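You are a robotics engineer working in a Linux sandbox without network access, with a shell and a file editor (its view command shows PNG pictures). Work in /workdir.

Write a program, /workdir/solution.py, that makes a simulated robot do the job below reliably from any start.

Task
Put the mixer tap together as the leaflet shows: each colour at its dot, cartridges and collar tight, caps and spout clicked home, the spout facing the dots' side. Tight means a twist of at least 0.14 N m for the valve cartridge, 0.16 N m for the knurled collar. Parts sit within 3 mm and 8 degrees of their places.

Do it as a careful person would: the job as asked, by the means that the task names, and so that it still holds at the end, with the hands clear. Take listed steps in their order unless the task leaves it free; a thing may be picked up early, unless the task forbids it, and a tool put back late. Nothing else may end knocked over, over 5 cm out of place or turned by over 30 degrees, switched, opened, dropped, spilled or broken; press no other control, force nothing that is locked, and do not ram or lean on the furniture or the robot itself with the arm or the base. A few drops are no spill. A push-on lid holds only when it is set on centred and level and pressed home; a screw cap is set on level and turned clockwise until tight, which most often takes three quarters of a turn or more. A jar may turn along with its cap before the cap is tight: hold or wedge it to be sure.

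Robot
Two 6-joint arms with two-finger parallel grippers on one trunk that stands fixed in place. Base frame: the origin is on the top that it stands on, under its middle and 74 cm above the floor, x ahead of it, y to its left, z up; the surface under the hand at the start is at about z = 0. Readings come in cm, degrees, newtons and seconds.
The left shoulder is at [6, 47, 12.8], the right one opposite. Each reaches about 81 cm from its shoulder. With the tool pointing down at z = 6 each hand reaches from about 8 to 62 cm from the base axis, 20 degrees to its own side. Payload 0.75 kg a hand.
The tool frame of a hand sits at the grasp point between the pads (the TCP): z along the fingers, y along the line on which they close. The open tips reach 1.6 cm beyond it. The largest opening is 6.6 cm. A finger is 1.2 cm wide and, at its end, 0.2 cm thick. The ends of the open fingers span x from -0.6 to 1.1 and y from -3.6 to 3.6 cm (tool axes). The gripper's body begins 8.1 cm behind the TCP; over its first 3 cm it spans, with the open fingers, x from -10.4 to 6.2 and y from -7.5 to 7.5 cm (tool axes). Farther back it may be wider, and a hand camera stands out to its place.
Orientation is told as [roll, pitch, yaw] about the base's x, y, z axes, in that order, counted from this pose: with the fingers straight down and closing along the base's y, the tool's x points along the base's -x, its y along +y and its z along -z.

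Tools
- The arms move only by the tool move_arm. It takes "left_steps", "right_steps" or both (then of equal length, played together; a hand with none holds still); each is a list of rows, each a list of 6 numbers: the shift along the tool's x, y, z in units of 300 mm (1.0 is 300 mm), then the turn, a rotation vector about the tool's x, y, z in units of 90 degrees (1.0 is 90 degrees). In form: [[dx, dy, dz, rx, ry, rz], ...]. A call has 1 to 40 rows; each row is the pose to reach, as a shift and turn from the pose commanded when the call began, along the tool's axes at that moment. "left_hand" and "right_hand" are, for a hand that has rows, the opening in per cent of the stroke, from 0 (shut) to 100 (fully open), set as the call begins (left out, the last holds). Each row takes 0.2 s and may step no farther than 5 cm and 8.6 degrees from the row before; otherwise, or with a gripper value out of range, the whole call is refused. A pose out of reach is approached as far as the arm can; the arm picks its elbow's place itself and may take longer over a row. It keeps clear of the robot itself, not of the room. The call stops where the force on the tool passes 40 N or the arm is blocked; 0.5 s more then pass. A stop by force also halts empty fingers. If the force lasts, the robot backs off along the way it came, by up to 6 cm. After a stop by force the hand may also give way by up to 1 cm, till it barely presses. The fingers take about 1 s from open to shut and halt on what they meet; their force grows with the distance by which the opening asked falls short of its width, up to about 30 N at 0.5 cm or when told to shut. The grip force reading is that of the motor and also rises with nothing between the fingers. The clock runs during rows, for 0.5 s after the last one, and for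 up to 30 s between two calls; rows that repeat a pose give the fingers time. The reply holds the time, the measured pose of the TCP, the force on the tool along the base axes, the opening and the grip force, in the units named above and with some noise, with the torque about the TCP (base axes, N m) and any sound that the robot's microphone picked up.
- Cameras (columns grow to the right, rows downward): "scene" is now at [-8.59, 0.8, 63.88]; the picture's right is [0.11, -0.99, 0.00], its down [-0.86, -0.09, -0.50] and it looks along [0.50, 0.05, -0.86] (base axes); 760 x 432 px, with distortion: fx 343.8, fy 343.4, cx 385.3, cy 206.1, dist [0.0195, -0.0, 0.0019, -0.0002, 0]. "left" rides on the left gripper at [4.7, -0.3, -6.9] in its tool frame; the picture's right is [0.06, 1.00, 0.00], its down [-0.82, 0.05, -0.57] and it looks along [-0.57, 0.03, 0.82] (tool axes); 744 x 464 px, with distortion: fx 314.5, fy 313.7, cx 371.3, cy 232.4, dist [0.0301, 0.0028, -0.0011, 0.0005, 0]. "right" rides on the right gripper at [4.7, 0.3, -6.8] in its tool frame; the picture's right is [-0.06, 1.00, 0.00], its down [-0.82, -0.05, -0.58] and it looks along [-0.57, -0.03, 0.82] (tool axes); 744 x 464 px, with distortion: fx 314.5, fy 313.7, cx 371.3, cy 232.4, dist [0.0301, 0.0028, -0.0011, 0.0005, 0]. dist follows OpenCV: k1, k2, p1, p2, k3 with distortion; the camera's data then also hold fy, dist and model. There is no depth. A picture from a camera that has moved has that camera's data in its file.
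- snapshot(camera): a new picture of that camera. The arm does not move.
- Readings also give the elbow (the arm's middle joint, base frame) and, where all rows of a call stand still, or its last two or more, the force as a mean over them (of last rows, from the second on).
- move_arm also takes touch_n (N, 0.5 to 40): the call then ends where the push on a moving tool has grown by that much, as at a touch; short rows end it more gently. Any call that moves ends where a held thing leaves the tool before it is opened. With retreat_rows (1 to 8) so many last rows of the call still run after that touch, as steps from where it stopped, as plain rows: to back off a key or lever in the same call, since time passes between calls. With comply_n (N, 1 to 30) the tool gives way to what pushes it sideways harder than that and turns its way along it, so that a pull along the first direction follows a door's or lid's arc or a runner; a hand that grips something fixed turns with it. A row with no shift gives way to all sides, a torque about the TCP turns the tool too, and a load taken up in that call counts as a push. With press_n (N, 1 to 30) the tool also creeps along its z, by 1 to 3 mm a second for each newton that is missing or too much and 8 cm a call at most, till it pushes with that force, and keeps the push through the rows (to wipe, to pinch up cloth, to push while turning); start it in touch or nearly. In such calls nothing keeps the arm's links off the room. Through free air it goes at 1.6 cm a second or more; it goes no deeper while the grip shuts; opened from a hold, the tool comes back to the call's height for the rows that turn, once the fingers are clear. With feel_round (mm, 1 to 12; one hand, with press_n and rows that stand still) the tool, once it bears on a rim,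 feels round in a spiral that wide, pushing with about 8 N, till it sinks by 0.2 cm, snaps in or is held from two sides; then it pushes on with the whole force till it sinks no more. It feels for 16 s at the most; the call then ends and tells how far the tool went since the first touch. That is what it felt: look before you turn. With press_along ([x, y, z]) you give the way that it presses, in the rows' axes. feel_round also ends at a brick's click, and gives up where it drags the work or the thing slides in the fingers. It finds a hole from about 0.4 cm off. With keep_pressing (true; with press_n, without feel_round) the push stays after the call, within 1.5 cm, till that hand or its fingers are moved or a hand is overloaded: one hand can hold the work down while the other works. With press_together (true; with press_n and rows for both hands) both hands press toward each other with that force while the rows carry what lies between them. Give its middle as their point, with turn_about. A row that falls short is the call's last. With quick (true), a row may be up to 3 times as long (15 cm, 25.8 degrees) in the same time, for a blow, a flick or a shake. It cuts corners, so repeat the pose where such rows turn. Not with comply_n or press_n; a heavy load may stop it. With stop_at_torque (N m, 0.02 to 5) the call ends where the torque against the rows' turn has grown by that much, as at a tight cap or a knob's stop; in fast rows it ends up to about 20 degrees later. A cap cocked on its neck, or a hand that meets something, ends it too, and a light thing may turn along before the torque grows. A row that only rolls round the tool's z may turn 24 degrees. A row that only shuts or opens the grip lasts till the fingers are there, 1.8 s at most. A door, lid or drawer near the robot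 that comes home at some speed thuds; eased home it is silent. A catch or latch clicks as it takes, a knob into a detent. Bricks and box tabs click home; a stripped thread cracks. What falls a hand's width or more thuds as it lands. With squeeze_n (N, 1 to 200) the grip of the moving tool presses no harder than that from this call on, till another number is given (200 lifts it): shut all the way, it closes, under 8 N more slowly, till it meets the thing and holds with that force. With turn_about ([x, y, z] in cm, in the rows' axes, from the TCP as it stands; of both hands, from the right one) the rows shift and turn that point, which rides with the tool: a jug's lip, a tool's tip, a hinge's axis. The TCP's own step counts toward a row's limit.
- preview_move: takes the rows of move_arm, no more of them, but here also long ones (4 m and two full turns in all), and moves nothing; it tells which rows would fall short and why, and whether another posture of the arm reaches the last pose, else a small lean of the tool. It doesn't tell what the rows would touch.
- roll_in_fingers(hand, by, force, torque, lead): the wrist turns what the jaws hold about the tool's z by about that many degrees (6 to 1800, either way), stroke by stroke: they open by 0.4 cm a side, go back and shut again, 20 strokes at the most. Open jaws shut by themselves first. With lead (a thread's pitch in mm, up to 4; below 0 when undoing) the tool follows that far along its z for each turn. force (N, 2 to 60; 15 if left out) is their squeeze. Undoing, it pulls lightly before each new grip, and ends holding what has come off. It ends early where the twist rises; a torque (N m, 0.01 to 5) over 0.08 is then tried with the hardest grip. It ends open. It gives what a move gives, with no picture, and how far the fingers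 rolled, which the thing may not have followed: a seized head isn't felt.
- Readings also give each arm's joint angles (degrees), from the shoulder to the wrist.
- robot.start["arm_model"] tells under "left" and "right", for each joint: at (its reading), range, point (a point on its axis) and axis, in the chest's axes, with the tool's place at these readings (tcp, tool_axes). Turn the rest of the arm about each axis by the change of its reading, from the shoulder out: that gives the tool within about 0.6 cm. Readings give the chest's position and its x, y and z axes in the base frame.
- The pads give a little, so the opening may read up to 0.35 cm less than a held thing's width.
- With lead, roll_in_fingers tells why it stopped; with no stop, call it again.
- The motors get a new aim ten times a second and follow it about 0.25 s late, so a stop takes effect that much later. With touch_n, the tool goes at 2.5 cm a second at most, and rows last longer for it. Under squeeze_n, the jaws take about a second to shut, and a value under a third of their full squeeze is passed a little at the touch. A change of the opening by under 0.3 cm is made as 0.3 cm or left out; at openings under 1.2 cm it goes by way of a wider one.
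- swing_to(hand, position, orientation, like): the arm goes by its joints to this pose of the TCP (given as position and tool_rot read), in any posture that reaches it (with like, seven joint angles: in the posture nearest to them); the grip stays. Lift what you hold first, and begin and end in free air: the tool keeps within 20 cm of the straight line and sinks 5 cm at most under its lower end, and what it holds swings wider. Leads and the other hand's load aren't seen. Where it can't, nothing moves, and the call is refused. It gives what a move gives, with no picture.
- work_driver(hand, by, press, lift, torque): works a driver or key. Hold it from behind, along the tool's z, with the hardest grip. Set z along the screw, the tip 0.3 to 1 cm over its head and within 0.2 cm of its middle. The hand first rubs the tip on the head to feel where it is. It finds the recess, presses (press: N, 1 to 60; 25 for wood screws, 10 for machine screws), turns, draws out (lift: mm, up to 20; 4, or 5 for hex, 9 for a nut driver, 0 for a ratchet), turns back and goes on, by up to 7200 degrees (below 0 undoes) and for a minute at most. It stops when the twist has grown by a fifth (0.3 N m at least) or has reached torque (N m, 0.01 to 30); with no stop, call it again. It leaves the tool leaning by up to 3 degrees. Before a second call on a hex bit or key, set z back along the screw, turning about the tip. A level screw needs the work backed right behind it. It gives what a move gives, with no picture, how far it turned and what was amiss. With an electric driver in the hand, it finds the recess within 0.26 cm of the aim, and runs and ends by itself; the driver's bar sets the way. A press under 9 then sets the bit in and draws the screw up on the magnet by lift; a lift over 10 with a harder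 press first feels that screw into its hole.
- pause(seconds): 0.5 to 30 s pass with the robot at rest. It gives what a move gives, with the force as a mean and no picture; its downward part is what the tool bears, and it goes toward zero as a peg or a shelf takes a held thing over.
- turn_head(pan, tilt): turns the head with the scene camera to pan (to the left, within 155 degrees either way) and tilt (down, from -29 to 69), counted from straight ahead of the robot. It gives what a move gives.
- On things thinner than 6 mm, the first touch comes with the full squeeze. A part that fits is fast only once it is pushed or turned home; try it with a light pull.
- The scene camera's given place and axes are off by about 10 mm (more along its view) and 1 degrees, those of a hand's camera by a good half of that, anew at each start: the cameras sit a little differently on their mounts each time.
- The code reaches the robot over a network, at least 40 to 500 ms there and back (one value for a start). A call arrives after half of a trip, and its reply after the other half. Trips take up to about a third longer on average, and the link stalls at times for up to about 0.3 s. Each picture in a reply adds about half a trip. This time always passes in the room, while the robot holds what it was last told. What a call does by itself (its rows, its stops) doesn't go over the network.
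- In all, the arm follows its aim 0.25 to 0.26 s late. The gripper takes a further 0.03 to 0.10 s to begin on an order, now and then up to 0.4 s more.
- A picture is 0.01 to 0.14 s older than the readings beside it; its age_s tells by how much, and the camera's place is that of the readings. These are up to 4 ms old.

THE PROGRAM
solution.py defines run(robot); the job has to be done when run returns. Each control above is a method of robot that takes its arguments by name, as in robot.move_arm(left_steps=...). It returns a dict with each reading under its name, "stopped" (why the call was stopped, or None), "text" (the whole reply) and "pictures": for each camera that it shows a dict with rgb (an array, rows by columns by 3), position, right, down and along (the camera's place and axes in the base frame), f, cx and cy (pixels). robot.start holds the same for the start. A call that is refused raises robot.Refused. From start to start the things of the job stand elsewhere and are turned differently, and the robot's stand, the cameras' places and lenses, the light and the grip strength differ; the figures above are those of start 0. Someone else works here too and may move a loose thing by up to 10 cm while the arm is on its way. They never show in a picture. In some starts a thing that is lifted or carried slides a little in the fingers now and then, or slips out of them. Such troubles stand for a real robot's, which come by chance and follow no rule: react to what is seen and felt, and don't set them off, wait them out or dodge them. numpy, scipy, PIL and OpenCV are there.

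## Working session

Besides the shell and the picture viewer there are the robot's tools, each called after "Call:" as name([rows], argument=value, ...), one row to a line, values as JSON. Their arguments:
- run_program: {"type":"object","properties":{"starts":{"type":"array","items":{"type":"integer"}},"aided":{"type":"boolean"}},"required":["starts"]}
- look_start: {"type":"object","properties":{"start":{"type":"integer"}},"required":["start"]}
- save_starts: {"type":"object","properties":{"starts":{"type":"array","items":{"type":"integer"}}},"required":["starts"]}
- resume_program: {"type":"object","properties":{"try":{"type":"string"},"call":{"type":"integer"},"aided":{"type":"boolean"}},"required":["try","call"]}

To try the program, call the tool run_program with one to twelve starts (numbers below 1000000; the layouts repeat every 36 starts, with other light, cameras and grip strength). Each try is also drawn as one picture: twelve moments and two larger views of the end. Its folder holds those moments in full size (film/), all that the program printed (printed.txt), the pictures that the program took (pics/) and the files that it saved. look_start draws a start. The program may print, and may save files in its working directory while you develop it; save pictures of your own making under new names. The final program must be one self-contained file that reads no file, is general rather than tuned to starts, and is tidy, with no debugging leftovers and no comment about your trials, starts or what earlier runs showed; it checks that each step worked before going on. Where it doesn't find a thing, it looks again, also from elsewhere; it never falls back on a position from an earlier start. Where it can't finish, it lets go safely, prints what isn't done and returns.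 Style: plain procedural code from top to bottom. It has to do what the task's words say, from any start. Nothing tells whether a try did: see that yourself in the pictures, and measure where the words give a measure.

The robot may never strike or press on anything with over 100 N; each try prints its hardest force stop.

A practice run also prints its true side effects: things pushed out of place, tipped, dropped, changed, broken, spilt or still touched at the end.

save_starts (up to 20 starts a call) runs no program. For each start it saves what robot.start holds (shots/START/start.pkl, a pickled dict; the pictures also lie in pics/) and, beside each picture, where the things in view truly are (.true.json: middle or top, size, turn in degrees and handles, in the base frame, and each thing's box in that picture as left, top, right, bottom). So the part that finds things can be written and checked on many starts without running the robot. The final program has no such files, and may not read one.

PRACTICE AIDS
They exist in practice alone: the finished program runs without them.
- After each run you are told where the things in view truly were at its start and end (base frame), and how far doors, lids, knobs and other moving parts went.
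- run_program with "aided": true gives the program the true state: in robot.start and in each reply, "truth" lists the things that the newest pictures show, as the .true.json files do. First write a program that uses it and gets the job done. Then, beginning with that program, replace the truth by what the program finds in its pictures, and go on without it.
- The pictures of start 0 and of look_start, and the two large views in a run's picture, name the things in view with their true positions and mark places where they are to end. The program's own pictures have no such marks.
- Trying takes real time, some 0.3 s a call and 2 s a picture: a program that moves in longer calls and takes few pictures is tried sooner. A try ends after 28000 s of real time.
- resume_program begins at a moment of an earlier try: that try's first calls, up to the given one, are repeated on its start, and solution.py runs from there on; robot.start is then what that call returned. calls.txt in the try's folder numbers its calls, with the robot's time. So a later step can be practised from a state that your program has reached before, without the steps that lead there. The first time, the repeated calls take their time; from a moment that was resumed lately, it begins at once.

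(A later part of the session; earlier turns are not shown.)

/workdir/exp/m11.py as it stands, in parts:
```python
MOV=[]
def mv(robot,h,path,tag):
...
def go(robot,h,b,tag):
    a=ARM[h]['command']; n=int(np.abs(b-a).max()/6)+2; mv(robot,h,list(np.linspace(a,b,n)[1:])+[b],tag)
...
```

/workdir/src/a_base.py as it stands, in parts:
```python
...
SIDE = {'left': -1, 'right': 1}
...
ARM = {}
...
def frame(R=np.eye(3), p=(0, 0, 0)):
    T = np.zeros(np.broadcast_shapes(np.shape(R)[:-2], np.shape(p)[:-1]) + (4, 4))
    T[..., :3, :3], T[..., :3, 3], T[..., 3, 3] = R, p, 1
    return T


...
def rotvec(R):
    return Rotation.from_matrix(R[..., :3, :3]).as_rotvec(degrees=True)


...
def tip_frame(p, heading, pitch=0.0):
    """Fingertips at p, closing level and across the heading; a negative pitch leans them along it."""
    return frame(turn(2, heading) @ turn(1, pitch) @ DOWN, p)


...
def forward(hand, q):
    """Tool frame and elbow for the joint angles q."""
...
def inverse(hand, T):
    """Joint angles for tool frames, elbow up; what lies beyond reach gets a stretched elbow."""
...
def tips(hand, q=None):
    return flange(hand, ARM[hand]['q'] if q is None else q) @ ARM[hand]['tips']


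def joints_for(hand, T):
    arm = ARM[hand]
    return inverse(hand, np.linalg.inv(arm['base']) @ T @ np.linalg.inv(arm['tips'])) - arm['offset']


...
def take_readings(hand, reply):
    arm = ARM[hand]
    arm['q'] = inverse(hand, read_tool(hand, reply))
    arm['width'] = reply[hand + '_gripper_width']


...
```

View /workdir/tmp/m.png

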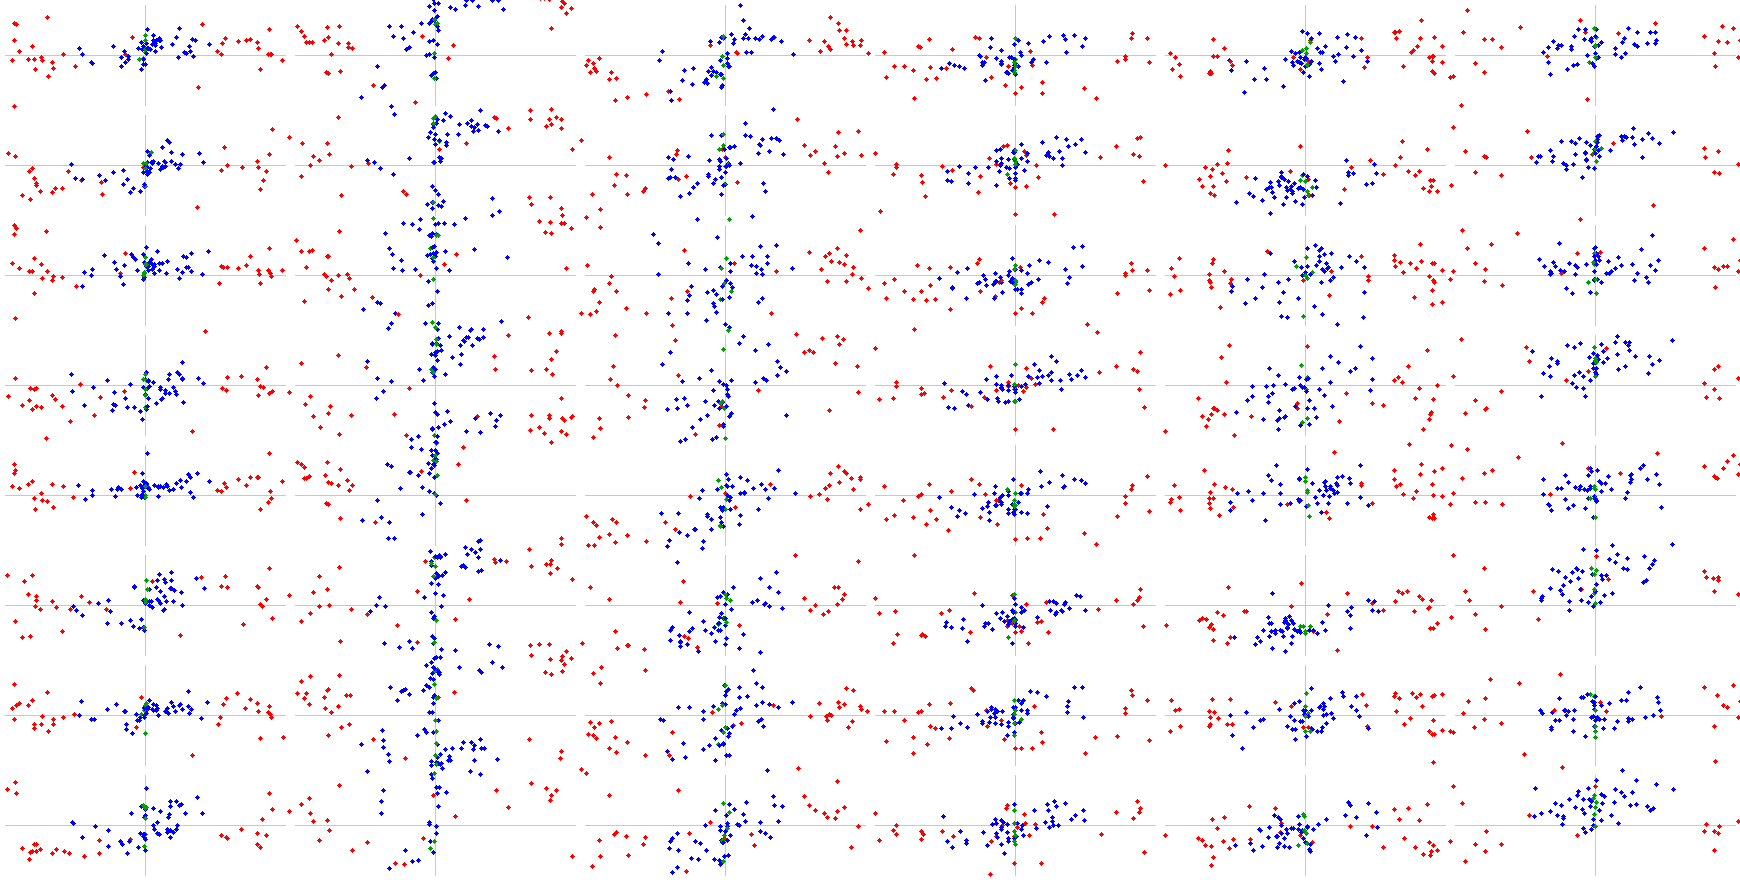

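```bash
cd /workdir; cat > t1.py <<'E'
from fr import *
D=pickle.load(open(f'runs/025_start13/log.pkl','rb'))
M=[x for x in D['mov'] if x['h']=='left']
k=[i for i,x in enumerate(M) if x['tag']=='small'][0]
for x in M[k-1:k+28]:
    print(x['tag'][:2],len(x['path']),'dc',x['c']-x['c0'],'dq',x['q']-x['q0'],'lag',x['c']-x['q'])
E
python t1.py; tail -3 runs/025_start13/calls.txt | cut -c1-300
```

```text
bi 8 dc [37.   11.18 -1.84  0.   -9.34  0.  ] dq [37.27 10.61 -2.19 -0.7  -8.83  0.45] lag [ 0.76  0.57 -0.5  -0.4  -0.07  0.38]
sm 2 dc [ 0.02  0.12  0.02  0.04 -0.12  0.1 ] dq [ 0.03  0.05 -0.07 -0.    0.02  0.03] lag [ 0.75  0.63 -0.41 -0.36 -0.21  0.45]
sm 2 dc [ 0.71 -0.14 -0.24 -0.07 -0.17 -0.3 ] dq [ 1.09  0.03 -0.2  -0.1  -0.23  0.1 ] lag [ 0.37  0.45 -0.44 -0.33 -0.15  0.06]
sm 2 dc [ 0.03 -0.29  1.47  0.    0.37  0.98] dq [ 0.25 -0.05  0.92 -0.2  -0.08  0.76] lag [ 0.15  0.21  0.1  -0.13  0.3   0.28]
sm 2 dc [-0.72  2.92 -1.45 -1.61 -0.74 -0.35] dq [-0.67  2.38 -0.38 -1.4  -0.79 -0.16] lag [ 0.11  0.76 -0.97 -0.34  0.35  0.1 ]
sm 5 dc [-0.22 -0.4  -0.22  0.45  0.09 -0.16] dq [-0.11  0.01 -0.57  0.09  0.36 -0.22] lag [-0.    0.35 -0.62  0.02  0.08  0.16]
ho 2 dc [0. 0. 0. 0. 0. 0.] dq [ 0.    0.02 -0.06  0.    0.04 -0.  ] lag [-0.    0.33 -0.56  0.02  0.04  0.16]
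sm 5 dc [-0.34 -0.49 -0.03 -0.24 -0.28 -0.12] dq [-0.47 -0.05 -0.02  0.1  -0.44 -0.07] lag [ 0.13 -0.11 -0.56 -0.32  0.19  0.11]
sm 5 dc [-0.44  0.68  1.2   0.23  0.6  -1.36] dq [-0.41 -0.04  0.52  0.05  0.6  -1.53] lag [ 0.1   0.61  0.12 -0.14  0.2   0.28]
sm 5 dc [ 1.42 -0.42  0.86  3.38 -4.52  0.7 ] dq [ 1.2   0.04  0.79  2.99 -4.18  0.76] lag [ 0.32  0.15  0.19  0.26 -0.14  0.23]
sm 2 dc [-0.23 -0.21 -0.44 -0.4   0.75  0.17] dq [-0.04 -0.01 -0.02  0.2   0.52 -0.04] lag [ 0.12 -0.06 -0.24 -0.34  0.08  0.44]
sm 2 dc [-0.   -0.58 -0.4   0.09  0.6  -0.62] dq [-0.06 -0.45 -0.27  0.01  0.64 -0.54] lag [ 0.18 -0.19 -0.36 -0.26  0.05  0.35]
sm 2 dc [ 0.81  0.24  0.76 -0.62  1.34 -0.92] dq [ 0.73 -0.01  0.03 -0.63  1.18 -0.37] lag [ 0.26  0.05  0.37 -0.25  0.21 -0.2 ]
sm 2 dc [ 0.98 -1.2   1.12  1.82 -1.16  0.18] dq [ 0.99 -1.07  1.37  1.43 -0.97 -0.  ] lag [ 0.25 -0.07  0.11  0.15  0.02 -0.02]
sm 5 dc [-0.3   0.14 -0.29 -0.64  0.56  0.37] dq [-0.   -0.04  0.09 -0.31  0.34  0.25] lag [-0.04  0.11 -0.26 -0.19  0.24  0.09]
ho 2 dc [0. 0. 0. 0. 0. 0.] dq [0. 0. 0. 0. 0. 0.] lag [-0.04  0.11 -0.26 -0.19  0.24  0.09]
sm 5 dc [ 0.59 -0.73 -0.57  0.17 -0.14 -0.28] dq [ 0.36 -0.43 -0.21 -0.09  0.15 -0.32] lag [ 0.18 -0.19 -0.62  0.07 -0.05  0.14]
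sm 5 dc [ 0.17  1.07 -0.94  0.15  0.54  1.76] dq [-0.03  0.03 -0.82  0.19  0.34  1.36] lag [ 0.39  0.86 -0.74  0.03  0.16  0.53]
sm 5 dc [-0.38  1.87 -1.93 -0.78  0.15  2.26] dq [-0.13  1.85 -1.85 -0.44  0.1   2.42] lag [ 0.14  0.87 -0.82 -0.31  0.21  0.37]
sm 2 dc [-0.23 -0.5   0.26 -0.18  0.3  -0.4 ] dq [-0.05  0.03 -0.05 -0.3   0.04 -0.12] lag [-0.04  0.35 -0.5  -0.19  0.47  0.08]
sm 2 dc [-0.36 -0.99  0.2  -0.17 -0.07 -0.  ] dq [-0.49 -0.19 -0.03 -0.09  0.43 -0.07] lag [ 0.09 -0.46 -0.27 -0.27 -0.03  0.15]
sm 2 dc [-1.6  -0.72 -0.38  1.75 -1.31  0.26] dq [-1.59 -0.69 -0.27  1.34 -0.89 -0.06] lag [ 0.08 -0.48 -0.39  0.13 -0.46  0.47]
sm 2 dc [ 1.9   0.7   2.51 -2.51 -4.08  1.19] dq [ 1.58  0.    1.69 -1.99 -4.25  1.19] lag [ 0.39  0.21  0.44 -0.39 -0.28  0.47]
sm 5 dc [-0.45 -0.21 -0.4   0.03  1.22 -0.63] dq [-0.05  0.01  0.09 -0.25  0.63 -0.09] lag [-0.01 -0.   -0.05 -0.1   0.32 -0.06]
ho 2 dc [0. 0. 0. 0. 0. 0.] dq [ 0.   -0.03  0.03 -0.    0.    0.  ] lag [-0.01  0.02 -0.08 -0.1   0.32 -0.06]
sm 5 dc [ 0.16 -0.08 -0.22 -0.11  0.83 -0.18] dq [ 0.01 -0.02 -0.07 -0.03  0.8  -0.47] lag [ 0.15 -0.04 -0.23 -0.18  0.34  0.23]
sm 5 dc [ 0.08 -0.47  0.87 -0.73  1.07  0.02] dq [ 0.02 -0.26  0.37 -0.44  1.11 -0.1 ] lag [ 0.21 -0.25  0.27 -0.46  0.31  0.35]
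sm 5 dc [ 2.72 -1.06  3.22  0.35  0.24 -1.75] dq [ 2.68 -1.26  3.46 -0.1   0.31 -1.2 ] lag [ 0.24 -0.04  0.03 -0.02  0.24 -0.19]
bi 11 dc [  5.68  41.45 -57.89  -0.39  16.13  -0.93] dq [  5.79  40.24 -56.19  -0.3   15.45  -1.14] lag [ 0.13  1.16 -1.67 -0.1   0.91  0.02]
236 423.6 s move_arm
237 425.1 s move_arm
238 428.3 s move_arm
```

```bash
cd /workdir; head -c 5000 runs/008_start0/printed.txt; ls runs/008_start0 runs/009_start0 runs/010_start0; head -c 1500 runs/009_start0/printed.txt
```

```text
runs/008_start0:
calls.txt
film
film.png
log.pkl
pics
printed.txt
solution.py

runs/009_start0:
calls.txt
film
film.png
log.pkl
pics
printed.txt
solution.py

runs/010_start0:
calls.txt
film
film.png
log.pkl
pics
printed.txt
solution.py
```

```bash
cd /workdir; tail -32 runs/008_start0/solution.py; python - <<'E'
import pickle
D=pickle.load(open('/workdir/runs/008_start0/log.pkl','rb'))
print(type(D), D.keys() if isinstance(D,dict) else len(D))
L=D['log'] if isinstance(D,dict) else D
print(len(L)); print({k:(v if k!='rd' else list(v)[:3]) for k,v in L[3].items()} if isinstance(L[3],dict) else L[3])
E
```

```text
    G['rd']={k:v for k,v in st.items() if k not in('pictures','text')}
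def note(r):
    G['rd'].update({k:v for k,v in r.items() if k not in('pictures','text')})
def pose(h): return np.array(G['rd'][h+'_position']),rpy(G['rd'][h+'_tool_rot'])
def rows_to(h,poses):
    p0,Rc=G['cmd'][h]
    return [list(Rc.T@(p-p0)/30)+list(Rot.from_matrix(Rc.T@R).as_rotvec(degrees=True)/90) for p,R in poses]
def play(h,poses,**kw):
    r=G['robot'].move_arm(**{h+'_steps':rows_to(h,poses)},**kw); note(r)
    G['cmd'][h]=[np.array(poses[-1][0],float),poses[-1][1]]
    if 'out of reach' in r['text'] or r['stopped']:
        G['cmd'][h]=list(pose(h)); print('RESYNC',[l for l in r['text'].split('\n') if 'reach' in l or 'stop' in l])
    return r
def line(a,b,step=4,turn=8):
    d=np.array(b[0],float)-a[0]; rv=Rot.from_matrix(a[1].T@b[1]).as_rotvec(degrees=True)
    n=int(max(1,np.ceil(np.linalg.norm(d)/step),np.ceil(np.linalg.norm(rv)/turn)))
    return [(a[0]+d*k/n,a[1]@Rot.from_rotvec(rv*k/n,degrees=True).as_matrix()) for k in range(1,n+1)]
def go(h,p,R=None,hold=2,step=4,**kw):
    if R is None: R=G['cmd'][h][1]
    ps=line(G['cmd'][h],(p,R),step); ps+=[ps[-1]]*hold
    for i in range(0,len(ps),40): r=play(h,ps[i:i+40],**kw)
    return r
def snap(c,tag=None):
    r=G['robot'].snapshot(camera=c)
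    LOG.append(dict(cam=c,tag=tag,pic=r['pictures'][c],rd=dict(G['rd']),truth=r.get('truth'),cmd={h:list(v) for h,v in G['cmd'].items()}))
    return r
def save(): pickle.dump(dict(log=LOG,start={k:v for k,v in G['robot'].start.items()}),open('log.pkl','wb'))
def run(robot):
    init(robot)
    for p,t in ((50,20),(95,25),(140,30),(-50,20),(-95,25),(-140,30)):
        note(robot.turn_head(pan=p,tilt=t)); snap('scene')
    save()
<class 'dict'> dict_keys(['log', 'start'])
6
{'cam': 'scene', 'tag': None, 'pic': {'position': array([-9.1 , -8.21, 70.44]), 'right': array([-0.7656, -0.6433,  0.    ]), 'down': array([-0.2205,  0.2624, -0.9394]), 'along': array([ 0.6043, -0.7192, -0.3428]), 'f': 343.8, 'cx': 385.3, 'cy': 206.1, 'fy': 343.4, 'dist': array([ 0.0195, -0.    ,  0.0019, -0.0002,  0.    ]), 'model': 'radial', 'age_s': 0.051, 'rgb': array([[[173, 162, 145],
        [170, 160, 142],
        [171, 161, 143],
        ...,
        [179, 175, 164],
        [177, 174, 162],
        [178, 175, 163]],

       [[172, 162, 144],
        [171, 161, 143],
        [171, 161, 142],
        ...,
        [179, 176, 163],
        [179, 175, 163],
        [179, 175, 163]],

       [[171, 162, 143],
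        [172, 162, 144],
        [171, 161, 144],
        ...,
        [180, 177, 164],
        [179, 176, 164],
        [178, 174, 163]],

       ...,

       [[161, 161, 156],
        [181, 182, 182],
        [177, 179, 182],
        ...,
        [163, 155, 146],
        [148, 140, 129],
        [146, 137, 126]],

       [[ 88,  92,  98],
        [ 79,  84,  94],
        [103, 108, 117],
        ...,
        [164, 156, 147],
        [151, 143, 133],
        [145, 136, 124]],

       [[ 53,  63,  81],
        [ 40,  49,  68],
        [ 54,  60,  74],
        ...,
        [161, 154, 146],
        [153, 144, 136],
        [144, 135, 124]]], shape=(432, 760, 3), dtype=uint8)}, 'rd': ['stopped', 'time_s', 'left_position'], 'truth': None, 'cmd': {'left': [array([31.43, 16.1 , 24.12]), array([[-0.99995583,  0.00358184, -0.00868945],
       [ 0.00349052,  0.99993876,  0.01050218],
       [ 0.00872654,  0.01047139, -0.99990709]])], 'right': [array([34.26, -8.3 , 23.99]), array([[-0.99993908, -0.00363652, -0.01042196],
       [-0.00349046,  0.99989592, -0.01399865],
       [ 0.01047178, -0.01396141, -0.9998477 ]])]}}
```

```bash
cd /workdir; head -13 exp/m11.py > exp/mv.py; cat > exp/m12.py <<'E'
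def run(robot):
    for h in SIDE:
        ARM[h]=dict(base=np.eye(4),offset=np.zeros(6),tips=frame(p=[.38,0,1.6]),mount=np.eye(4)); take_readings(h,robot.start); ARM[h]['command']=ARM[h]['q'].copy()
    h='left'; go(robot,h,joints_for(h,tip_frame([32,14,14],-45)),'big'); q0=ARM[h]['command'].copy()
    def st(d,n,tag): c=ARM[h]['command']; mv(robot,h,list(np.linspace(c,c+d,n+1)[1:]),tag)
    for k in range(12): st(np.ones(6)*.12,1,'A')
    for k in range(14): st(-np.ones(6)*.12,1,'A')
    for k in range(12): st(np.eye(6)[1]*[.5,.5,.5,.5,-1,-1][k%6],[1,5][k//6],'B')
    for k in range(12): st(np.ones(6)*1.5*(-1)**k,[1,4,10][k//4],'C')
    pickle.dump(dict(mov=MOV),open('log.pkl','wb'))
E
cat src/a_base.py exp/cal0.py exp/x.py exp/mv.py exp/m12.py > solution.py
```

```text
(no output)
```

Call:
resume_program(try="025_start13", call=1)

```text
start 13: the program crashed; ended at 3 s after 0 calls; force stops 0; side effects: none; picture: runs/026_start13/film.png
truly, at the start (base frame, cm): seat seal middle [25.9, 16.7, 0.4], turned 111.0 degrees; base ring middle [29.4, 40.7, 0.4], turned -95.0 degrees; valve shroud middle [37.6, 45.6, 1.7], turned -164.0 degrees; cross handle middle [33.2, 15.8, 0.8], turned -90.0 degrees; seat seal middle [14.0, -18.9, 0.4], turned 41.0 degrees; base ring middle [24.0, -13.5, 0.4], turned 64.0 degrees; valve shroud middle [45.6, -39.7, 1.7], turned -127.0 degrees; cross handle middle [21.5, -29.8, 0.8], turned -15.0 degrees; flow strainer middle [45.6, -0.1, 0.4], turned -88.0 degrees; spout bush middle [22.0, -20.1, 0.7], turned 53.0 degrees; spout seal middle [8.9, 1.4, 0.4], turned 139.0 degrees; valve cartridge middle [43.2, 11.9, 1.4], turned 44.0 degrees; index cap middle [39.7, -34.3, 0.6], turned 50.0 degrees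; valve cartridge middle [49.0, 29.7, 1.4], turned -113.0 degrees; index cap middle [14.8, 4.4, 0.6], turned 178.0 degrees; knurled collar middle [37.7, 26.3, 0.9], turned 31.0 degrees
truly, at the end (base frame, cm): seat seal middle [25.9, 16.7, 0.4], turned 111.0 degrees; base ring middle [29.4, 40.7, 0.4], turned -95.0 degrees; valve shroud middle [37.6, 45.6, 1.7], turned -164.0 degrees; cross handle middle [33.2, 15.8, 0.8], turned -90.0 degrees; seat seal middle [14.0, -18.9, 0.4], turned 41.0 degrees; base ring middle [24.0, -13.5, 0.4], turned 64.0 degrees; valve shroud middle [45.6, -39.7, 1.7], turned -127.0 degrees; cross handle middle [21.5, -29.8, 0.8], turned -15.0 degrees; flow strainer middle [45.6, -0.1, 0.4], turned -88.0 degrees; spout bush middle [22.0, -20.1, 0.7], turned 53.0 degrees; spout seal middle [8.9, 1.4, 0.4], turned 139.0 degrees; valve cartridge middle [43.2, 11.9, 1.4], turned 44.0 degrees; index cap middle [39.7, -34.3, 0.6], turned 50.0 degrees; valve cartridge middle [49.0, 29.7, 1.4], turned -113.0 degrees; index cap middle [14.8, 4.4, 0.6], turned 178.0 degrees; knurled collar middle [37.7, 26.3, 0.9], turned 31.0 degrees
Traceback (most recent call last):
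  File "solution.py", line 260, in run
    h='left'; go(robot,h,joints_for(h,tip_frame([32,14,14],-45)),'big'); q0=ARM[h]['command'].copy()
              ^^
NameError: name 'go' is not defined
```

```bash
cd /workdir; cat > t1.py <<'E'
from fr import *
D=pickle.load(open(f'runs/026_start13/log.pkl','rb'))
for x in D['mov']: print(x['tag'][:2],len(x['path']),(x['c']-x['c0'])[1].round(2),'dq',(100*(x['q']-x['q0'])).astype(int),'lag',(100*(x['c']-x['q'])).astype(int))
E
python t1.py
```

```text
Traceback (most recent call last):
  File "/workdir/t1.py", line 2, in <module>
    D=pickle.load(open(f'runs/026_start13/log.pkl','rb'))
                  ~~~~^^^^^^^^^^^^^^^^^^^^^^^^^^^^^^^^^^
FileNotFoundError: [Errno 2] No such file or directory: 'runs/026_start13/log.pkl'
```

```bash
cd /workdir; head -15 exp/m11.py > exp/mv.py; tail -2 exp/mv.py | cut -c1-60; cat src/a_base.py exp/cal0.py exp/x.py exp/mv.py exp/m12.py > solution.py
```

```text
def go(robot,h,b,tag):
    a=ARM[h]['command']; n=int(np.abs(b-a).max()/6)+2; mv(ro
```

Call:
resume_program(try="025_start13", call=1)

```text
start 13: the program ran to its end; ended at 59 s after 51 calls; force stops 0; side effects: none; picture: runs/027_start13/film.png
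truly, at the start (base frame, cm): seat seal middle [25.9, 16.7, 0.4], turned 111.0 degrees; base ring middle [29.4, 40.7, 0.4], turned -95.0 degrees; valve shroud middle [37.6, 45.6, 1.7], turned -164.0 degrees; cross handle middle [33.2, 15.8, 0.8], turned -90.0 degrees; seat seal middle [14.0, -18.9, 0.4], turned 41.0 degrees; base ring middle [24.0, -13.5, 0.4], turned 64.0 degrees; valve shroud middle [45.6, -39.7, 1.7], turned -127.0 degrees; cross handle middle [21.5, -29.8, 0.8], turned -15.0 degrees; flow strainer middle [45.6, -0.1, 0.4], turned -88.0 degrees; spout bush middle [22.0, -20.1, 0.7], turned 53.0 degrees; spout seal middle [8.9, 1.4, 0.4], turned 139.0 degrees; valve cartridge middle [43.2, 11.9, 1.4], turned 44.0 degrees; index cap middle [39.7, -34.3, 0.6], turned 50.0 degrees; valve cartridge middle [49.0, 29.7, 1.4], turned -113.0 degrees; index cap middle [14.8, 4.4, 0.6], turned 178.0 degrees; knurled collar middle [37.7, 26.3, 0.9], turned 31.0 degrees
truly, at the end (base frame, cm): seat seal middle [25.9, 16.7, 0.4], turned 111.0 degrees; base ring middle [29.4, 40.7, 0.4], turned -95.0 degrees; valve shroud middle [37.6, 45.6, 1.7], turned -164.0 degrees; cross handle middle [33.2, 15.8, 0.8], turned -90.0 degrees; seat seal middle [14.0, -18.9, 0.4], turned 41.0 degrees; base ring middle [24.0, -13.5, 0.4], turned 64.0 degrees; valve shroud middle [45.6, -39.7, 1.7], turned -127.0 degrees; cross handle middle [21.5, -29.8, 0.8], turned -15.0 degrees; flow strainer middle [45.6, -0.1, 0.4], turned -88.0 degrees; spout bush middle [22.0, -20.1, 0.7], turned 53.0 degrees; spout seal middle [8.9, 1.4, 0.4], turned 139.0 degrees; valve cartridge middle [43.2, 11.9, 1.4], turned 44.0 degrees; index cap middle [39.7, -34.3, 0.6], turned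 50.0 degrees; valve cartridge middle [49.0, 29.7, 1.4], turned -113.0 degrees; index cap middle [14.8, 4.4, 0.6], turned 178.0 degrees; knurled collar middle [37.7, 26.3, 0.9], turned 31.0 degrees
```

```bash
cd /workdir; sed -i 's/026_/027_/' t1.py; python t1.py
```

```text
bi 9 38.78 dq [ 4430  3824 -2280  -104 -1479   702] lag [-14  53 -78  44 -30  -2]
A 1 0.12 dq [ 0  0  0 -1 -9  1] lag [ -3  64 -65  57  -8   8]
A 1 0.12 dq [ 0 18 -1 13 11 -2] lag [  8  57 -52  56  -8  23]
A 1 0.12 dq [14 14 -5 21 -1 11] lag [  5  55 -34  46   5  24]
A 1 0.12 dq [30 20  4 -3 26 30] lag [-12  46 -27  61  -8   5]
A 1 0.12 dq [ 4  5 -2 31  2  0] lag [ -5  52 -12  42   0  17]
A 1 0.12 dq [23  0 24  3 -5 22] lag [-16  64 -25  51  18   6]
A 1 0.12 dq [ 3 17  5 20 44 30] lag [ -8  58 -18  42 -14 -11]
A 1 0.12 dq [ 9 21 -6  4 14  9] lag [ -6  49   0  50 -17  -8]
A 1 0.12 dq [  7  -1  36   3 -14  16] lag [ -1  63 -24  58   9 -13]
A 1 0.12 dq [11 17 13 16  7  8] lag [ -1  57 -25  54  13 -10]
A 1 0.12 dq [ 5 20  4 20 42 12] lag [  4  49 -17  45 -16 -10]
A 1 0.12 dq [ 7 -6 24  1 -9  7] lag [  9  67 -30  55   4  -6]
A 1 -0.12 dq [ 7  3 -2  1  8  7] lag [-10  51 -40  41 -16 -25]
A 1 -0.12 dq [  1  -3   4  -2 -20   1] lag [-23  43 -57  32  -8 -38]
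A 1 -0.12 dq [ -2   4  -2 -12  -9 -11] lag [-32  27 -66  32 -10 -39]
A 1 -0.12 dq [ -5   1 -20   0  18   4] lag [-38  13 -57  20 -40 -56]
A 1 -0.12 dq [-24   0  -6  -5 -22 -23] lag [-26   1 -63  14 -30 -44]
A 1 -0.12 dq [ -2   1 -20 -26  -7 -38] lag [-36 -11 -54  28 -35 -18]
A 1 -0.12 dq [-12  -1 -26  -3   7 -21] lag [-35 -22 -39  20 -54  -8]
A 1 -0.12 dq [ -1  -2  -1 -24 -23   1] lag [-45 -32 -50  32 -43 -22]
A 1 -0.12 dq [-20  -4  -6   1 -49 -20] lag [-36 -39 -55  19  -6 -13]
A 1 -0.12 dq [-13   7 -13   0  15 -13] lag [-35 -59 -54   6 -33 -12]
A 1 -0.12 dq [-12  -5 -17 -23   5 -18] lag [-35 -66 -48  17 -51  -5]
A 1 -0.12 dq [-17  -8   9  -4 -31 -16] lag [-29 -69 -70  10 -32   0]
A 1 -0.12 dq [ -7  -3  -7 -36 -35 -11] lag [-33 -78 -75  34  -8  -1]
A 1 -0.12 dq [  0  -2 -25  -2   8   9] lag [-45 -87 -61  24 -29 -23]
B 1 0.5 dq [  0  -5   5  -4 -39   1] lag [-45 -32 -67  29  10 -24]
B 1 0.5 dq [-10  -1  -2 -11  -5 -18] lag [-35  19 -64  40  16  -6]
B 1 0.5 dq [-9  4 -4  1 10 30] lag [-25  64 -60  39   5 -36]
B 1 0.5 dq [ 1 44  9  5 -4  0] lag [-27  69 -69  33  10 -37]
B 1 -1.0 dq [  5  -2   1 -17  22   8] lag [-32 -27 -71  51 -12 -45]
B 1 -1.0 dq [ -1 -35 -16   5  11 -12] lag [-31 -92 -54  45 -23 -32]
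B 5 0.5 dq [-1 -5  1 -1 -6 -1] lag [-29 -36 -56  47 -17 -31]
B 5 0.5 dq [-1 -3  2  0  0 -1] lag [-28  16 -59  47 -17 -29]
B 5 0.5 dq [-2  3 -5 -1 -8 -1] lag [-25  62 -54  48  -9 -28]
B 5 0.5 dq [ 1 51  0  5 -1 -9] lag [-27  61 -53  42  -7 -18]
B 5 -1.0 dq [-1  1 -5 -7 25  0] lag [-26 -40 -47  50 -33 -18]
B 5 -1.0 dq [  0 -20 -13  10  32  -2] lag [ -25 -119  -34   40  -65  -15]
C 1 1.5 dq [124  -2  86 133 101 143] lag [  0  32  28  57 -16  -9]
C 1 -1.5 dq [-143   -4  -73 -109  -81 -156] lag [  -7 -113  -48   17  -85   -3]
C 1 1.5 dq [143   7  76 110  74 166] lag [ -1  29  25  56 -10 -19]
C 1 -1.5 dq [-130  -14  -75 -123  -96 -150] lag [ -20 -106  -48   30  -64  -19]
C 4 1.5 dq [127   4  45 128 116 107] lag [  1  39  55  51 -30  22]
C 4 -1.5 dq [-104   -7  -36 -128 -121  -94] lag [ -44 -102  -57   29  -58  -32]
C 4 1.5 dq [118   4 101 116 101 149] lag [-13  43  -9  62 -10 -32]
C 4 -1.5 dq [-118  -17  -65 -117 -134 -138] lag [-44 -89 -93  30 -25 -43]
C 10 1.5 dq [112   3  64 113 139  93] lag [ -6  56  -8  67 -15  13]
C 10 -1.5 dq [-102    0  -95 -116 -131  -93] lag [-54 -93 -62  33 -33 -43]
C 10 1.5 dq [ 94   8  77 135 128 102] lag [  1  48   9  47 -12   3]
C 10 -1.5 dq [-112  -25  -50 -126 -149 -112] lag [-35 -75 -89  24 -12 -33]
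```

```bash
cd /workdir; cat > exp/m12.py <<'E'
def run(robot):
    for h in SIDE:
        ARM[h]=dict(base=np.eye(4),offset=np.zeros(6),tips=frame(p=[.38,0,1.6]),mount=np.eye(4)); take_readings(h,robot.start); ARM[h]['command']=ARM[h]['q'].copy()
    h='left'; go(robot,h,joints_for(h,tip_frame([32,14,14],-45)),'big'); out=[]
    def raw(rows,tag):
        q=ARM[h]['q'].copy(); T=tips(h); r=robot.move_arm(left_steps=rows); take_readings(h,r)
        out.append('%s dq %s dp %s'%(tag,np.round(100*(ARM[h]['q']-q)).astype(int),np.round(100*(np.linalg.inv(T)@tips(h))[:3,3]).astype(int)))
    for k in range(5): raw([[0]*6],'zero')
    for k in range(8): raw([[1e-6*(-1)**k,0,0,0,0,0]],'tiny')
    for k in range(5): raw([[1e-6,0,0,0,0,0]]*10,'tiny10')
    raw([[.02,0,0,0,0,0]],'x6mm')
    for k in range(12): raw([[.0004,0,0,0,0,0]],'x.12mm')
    for k in range(12): raw([[.002,0,0,0,0,0]],'x.6mm')
    raw([[0,0,.03,0,0,0]],'z9mm')
    for k in range(12): raw([[0,0,.004,0,0,0]],'z1.2mm')
    for k in range(8): raw([[0,0,.04*(-1)**(k+1)*(j+1)/6,0,0,0] for j in range(6)],'z12mm')
    open('o.txt','w').write('\n'.join(out))
E
cat src/a_base.py exp/cal0.py exp/x.py exp/mv.py exp/m12.py > solution.py
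```

```text
(no output)
```

Call:
resume_program(try="025_start13", call=1)

```text
start 13: the program ran to its end; ended at 72 s after 65 calls; force stops 0; side effects: none; picture: runs/028_start13/film.png
truly, at the start (base frame, cm): seat seal middle [25.9, 16.7, 0.4], turned 111.0 degrees; base ring middle [29.4, 40.7, 0.4], turned -95.0 degrees; valve shroud middle [37.6, 45.6, 1.7], turned -164.0 degrees; cross handle middle [33.2, 15.8, 0.8], turned -90.0 degrees; seat seal middle [14.0, -18.9, 0.4], turned 41.0 degrees; base ring middle [24.0, -13.5, 0.4], turned 64.0 degrees; valve shroud middle [45.6, -39.7, 1.7], turned -127.0 degrees; cross handle middle [21.5, -29.8, 0.8], turned -15.0 degrees; flow strainer middle [45.6, -0.1, 0.4], turned -88.0 degrees; spout bush middle [22.0, -20.1, 0.7], turned 53.0 degrees; spout seal middle [8.9, 1.4, 0.4], turned 139.0 degrees; valve cartridge middle [43.2, 11.9, 1.4], turned 44.0 degrees; index cap middle [39.7, -34.3, 0.6], turned 50.0 degrees; valve cartridge middle [49.0, 29.7, 1.4], turned -113.0 degrees; index cap middle [14.8, 4.4, 0.6], turned 178.0 degrees; knurled collar middle [37.7, 26.3, 0.9], turned 31.0 degrees
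truly, at the end (base frame, cm): seat seal middle [25.9, 16.7, 0.4], turned 111.0 degrees; base ring middle [29.4, 40.7, 0.4], turned -95.0 degrees; valve shroud middle [37.6, 45.6, 1.7], turned -164.0 degrees; cross handle middle [33.2, 15.8, 0.8], turned -90.0 degrees; seat seal middle [14.0, -18.9, 0.4], turned 41.0 degrees; base ring middle [24.0, -13.5, 0.4], turned 64.0 degrees; valve shroud middle [45.6, -39.7, 1.7], turned -127.0 degrees; cross handle middle [21.5, -29.8, 0.8], turned -15.0 degrees; flow strainer middle [45.6, -0.1, 0.4], turned -88.0 degrees; spout bush middle [22.0, -20.1, 0.7], turned 53.0 degrees; spout seal middle [8.9, 1.4, 0.4], turned 139.0 degrees; valve cartridge middle [43.2, 11.9, 1.4], turned 44.0 degrees; index cap middle [39.7, -34.3, 0.6], turned 50.0 degrees; valve cartridge middle [49.0, 29.7, 1.4], turned -113.0 degrees; index cap middle [14.8, 4.4, 0.6], turned 178.0 degrees; knurled collar middle [37.7, 26.3, 0.9], turned 31.0 degrees
```

```bash
cd /workdir; cat runs/028_start13/o.txt
```

```text
zero dq [ 0  2 -5  0  3  0] dp [-1  0 -1]
zero dq [ 1  4 -7  0  4  1] dp [-2 -1 -1]
zero dq [ -2  20 -22   2  22  -2] dp [-2  0  3]
zero dq [ 0  0 -1  0  2  0] dp [ 0  0 -1]
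zero dq [-1  4 -5  0  2 -1] dp [-2  1  0]
tiny dq [  5   5  -6 -10   1   7] dp [-2  0  1]
tiny dq [ 0  2 -5  0  3  0] dp [-1  0 -1]
tiny dq [ 1  1 -4  0  2  1] dp [-1 -1 -1]
tiny dq [-1  1 -2  0  0 -1] dp [-1  1  0]
tiny dq [ 0  2 -5  0  3  0] dp [-1  0 -1]
tiny dq [ 0  0 -1  0  2  0] dp [ 0  0 -1]
tiny dq [-1  1 -3  0  2 -1] dp [-1  1 -1]
tiny dq [  1  -5   7  -1 -12   2] dp [-1 -1  0]
tiny10 dq [ 0  5 -9  0  4  0] dp [-3  0 -1]
tiny10 dq [ 0  3 -4  0  1  0] dp [-1  0  0]
tiny10 dq [ 0  3 -4  0  1  0] dp [-1  0  0]
tiny10 dq [ 3  5 -3  0 -2  3] dp [-2 -2  2]
tiny10 dq [ 0  3 -4  0  1  0] dp [-1  0  0]
x6mm dq [-1 -4 74 -3 -9  0] dp [30  5 35]
x.12mm dq [ 4  5 17  2 -2  3] dp [ 7 -3 12]
x.12mm dq [  1  -6  12  -1 -16   1] dp [0 0 2]
x.12mm dq [0 0 0 0 0 0] dp [0 0 0]
x.12mm dq [ 0 -3  4  0 -1  0] dp [1 0 0]
x.12mm dq [ 2 -7 16  1  1  1] dp [ 8 -1  3]
x.12mm dq [ 0  0  1  0 -2  0] dp [0 0 1]
x.12mm dq [ 0 -3  2  0  1  0] dp [ 1  0 -1]
x.12mm dq [ 1 -1  2  0  0  1] dp [ 1 -1  0]
x.12mm dq [  1  -5  16  -1 -22   1] dp [0 0 5]
x.12mm dq [ 0 -3  4  0 -1  0] dp [1 0 0]
x.12mm dq [ 1 -1  2  0  0  1] dp [ 1 -1  0]
x.12mm dq [ 0 -3  4  0 -1  0] dp [1 0 0]
x.6mm dq [-3 -3  6  1  7 -3] dp [5 2 1]
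x.6mm dq [  1 -11  20   1   1   1] dp [10  0  2]
x.6mm dq [ 0 -4 12  0 -8  1] dp [3 0 3]
x.6mm dq [0 0 0 0 0 0] dp [0 0 0]
x.6mm dq [  1 -23  44   0 -21   1] dp [13  1  6]
x.6mm dq [ 2 -9  5 -1 -6  2] dp [ 1 -1 -4]
x.6mm dq [ 0 -3  2  0  1  0] dp [ 1  0 -1]
x.6mm dq [  0 -14  10   0   4   0] dp [ 6  1 -5]
x.6mm dq [  1 -11  20   1   1   1] dp [10  0  2]
x.6mm dq [ 0 -3  4  0 -1  0] dp [1 0 0]
x.6mm dq [  0 -25  23  -1  -8   0] dp [ 8  1 -6]
x.6mm dq [  1 -28  38   0  -9  11] dp [15  1 -1]
z9mm dq [  13    6  113   -4 -148    4] dp [-1 -8 62]
z1.2mm dq [ -6  -2  18   9 -27  -8] dp [-2  1  8]
z1.2mm dq [  6  -7  23 -10 -15   8] dp [6 0 7]
z1.2mm dq [ -2   5  -3   8 -23  -4] dp [-10  -2   2]
z1.2mm dq [ -3  -2  13   0 -11  -3] dp [2 2 5]
z1.2mm dq [ -2  -3  33  -3 -50  -1] dp [-3  2 15]
z1.2mm dq [  4   0  26   0 -26   4] dp [ 3 -2 13]
z1.2mm dq [  1   6  10   0 -15   1] dp [-1 -1  9]
z1.2mm dq [  1  -3  30   1 -17   1] dp [ 9  0 13]
z1.2mm dq [ -2  -3  25  -1 -31  -2] dp [ 0  2 10]
z1.2mm dq [  2   0   3  -1 -12   2] dp [-3 -1  1]
z1.2mm dq [ -2   2  18   0 -21  -2] dp [ 1  1 11]
z1.2mm dq [  0   2  -1  -1 -11   0] dp [-5  0  1]
z12mm dq [  3  -7 -62   1 160   2] dp [ 29   1 -38]
z12mm dq [  -1    8   48   -1 -148    1] dp [-31  -3  31]
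z12mm dq [  1  -7 -51   1 148   0] dp [ 30   3 -32]
z12mm dq [  -2    3   66   -1 -160    0] dp [-27  -2  36]
z12mm dq [  2   3 -77   4 184   0] dp [ 31   1 -38]
z12mm dq [   4   -5   77   -4 -183    6] dp [-30  -5  36]
z12mm dq [ -3  -3 -74   2 177  -5] dp [ 29   5 -41]
z12mm dq [   0   -2   80   -4 -189    2] dp [-31  -3  40]
```

```bash
cd /workdir; cat > t1.py <<'E'
from fr import *
def camT(p):
    U,_,V=np.linalg.svd(np.array([p['right'],p['down'],p['along']]).T); return frame(U@V,p['position'])
for s in (0,13):
  D=pickle.load(open(f'runs/025_start{s}/log.pkl','rb'))
  for h in SIDE:
    L=[l for l in D['log'] if l['cam']==h]; M=np.array([np.linalg.inv(forward(h,l['q'])[0])@camT(l['pic']) for l in L])
    M0=frame(Rotation.from_matrix(M[:,:3,:3]).mean().as_matrix(),M[:,:3,3].mean(0)); E=M@np.linalg.inv(M0)
    print(s,h,'pos',E[:,:3,3].std(0)*100,'rot',rotvec(E).std(0)*100,M0[:3,3])
    Q=np.array([inverse(h,camT(l['pic'])@np.linalg.inv(M0)) for l in L]); q=np.array([l['q'] for l in L])
    ja=np.array([[x for x in D['mov'] if x['h']==h and np.allclose(x['q'],l['q'])][0]['ja'] for l in L])[:,[0,1,3,4,5,6]]
    print(' q-Q',(q-Q).std(0)*100,' ja-Q',(ja-Q).mean(0)*100,(ja-Q).std(0)*100)
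    M=[x for x in D['mov'] if x['h']==h and x['tag']=='small']; d=np.array([np.array(x['ja'])[[0,1,3,4,5,6]]-x['q'] for x in M]); print(' small',d[:24].std(0)*100,d[24:].std(0)*100)
print(D['start']['text'][:1500])
E
python t1.py
```

```text
0 left pos [7.04 7.32 3.39] rot [7.31 6.31 4.35] [ 4.68 -0.32 -6.79]
 q-Q [ 8.51 10.75 19.07  8.79 10.88 11.59]  ja-Q [ -8.2  -14.94  16.08  -4.43  -4.26 -14.59] [ 9.14 11.77 18.44  9.85 11.98 11.69]
 small [4.08 4.07 3.87 3.22 4.7  5.24] [2.85 5.35 8.45 4.33 5.67 3.67]
0 right pos [5.86 7.17 3.47] rot [5.56 6.   3.96] [ 4.76  0.28 -6.77]
 q-Q [11.4  11.16 13.67  7.06  7.95 12.41]  ja-Q [ -2.13  14.55 -16.19  -2.6   -0.37  -4.19] [11.67 10.04 13.27  7.89  8.51 13.18]
 small [3.91 4.05 5.41 3.81 3.41 5.3 ] [3.87 4.8  7.91 4.51 6.79 2.84]
13 left pos [4.92 5.74 2.72] rot [6.29 6.09 3.9 ] [ 4.7 -0.3 -6.8]
 q-Q [ 5.25  8.   12.36  5.48  7.07  6.93]  ja-Q [ -5.37  -4.6    6.22  -1.25   5.93 -10.15] [ 5.68  7.59 11.42  6.07  6.33  6.75]
 small [4.34 2.84 4.67 4.04 3.61 5.86] [3.61 3.91 7.72 4.13 6.58 3.66]
13 right pos [3.95 4.9  2.97] rot [6.08 5.11 3.81] [ 4.74  0.27 -6.8 ]
 q-Q [7.84 7.23 9.28 3.2  9.48 7.52]  ja-Q [ -6.19  10.87 -10.46   4.89   0.11 -10.22] [9.69 6.03 7.39 4.51 8.55 8.05]
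 small [4.28 4.01 4.77 3.69 4.1  5.37] [3.14 5.2  8.06 4.02 5.77 2.82]
time_s: 0.0
left_position: [33.63, 10.62, 26.99]
left_tool_rot: [0.7, 0.5, -0.3]
left_ft_force: [0.4, -1.1, 0.5]
left_wrist_torque: [-0.01, 0.01, -0.06]
left_gripper_width: 6.6
left_grip_force: 0.0
left_joint angles: [52.8, 23.4, 0.0, 49.1, 0.0, 108.4, 52.4]
left_elbow: [16.5, 33.11, 38.0]
right_position: [33.54, -24.94, 26.84]
right_tool_rot: [-0.6, 0.5, 0.3]
right_ft_force: [0.7, -0.1, 0.2]
right_wrist_torque: [-0.03, 0.0, -0.01]
right_gripper_width: 6.6
right_grip_force: 0.1
right_joint angles: [38.8, -0.3, 0.0, 82.7, -0.1, 98.4, 38.4]
right_elbow: [10.49, -43.41, 42.79]
chest position: [-0.0, 0.0, 12.79]
chest axes: [[1.0, 0.0, 0.0], [0.0, 1.0, 0.0], [0.0, 0.0, 1.0]]
head pan, tilt: [2.9, 62.8]
```

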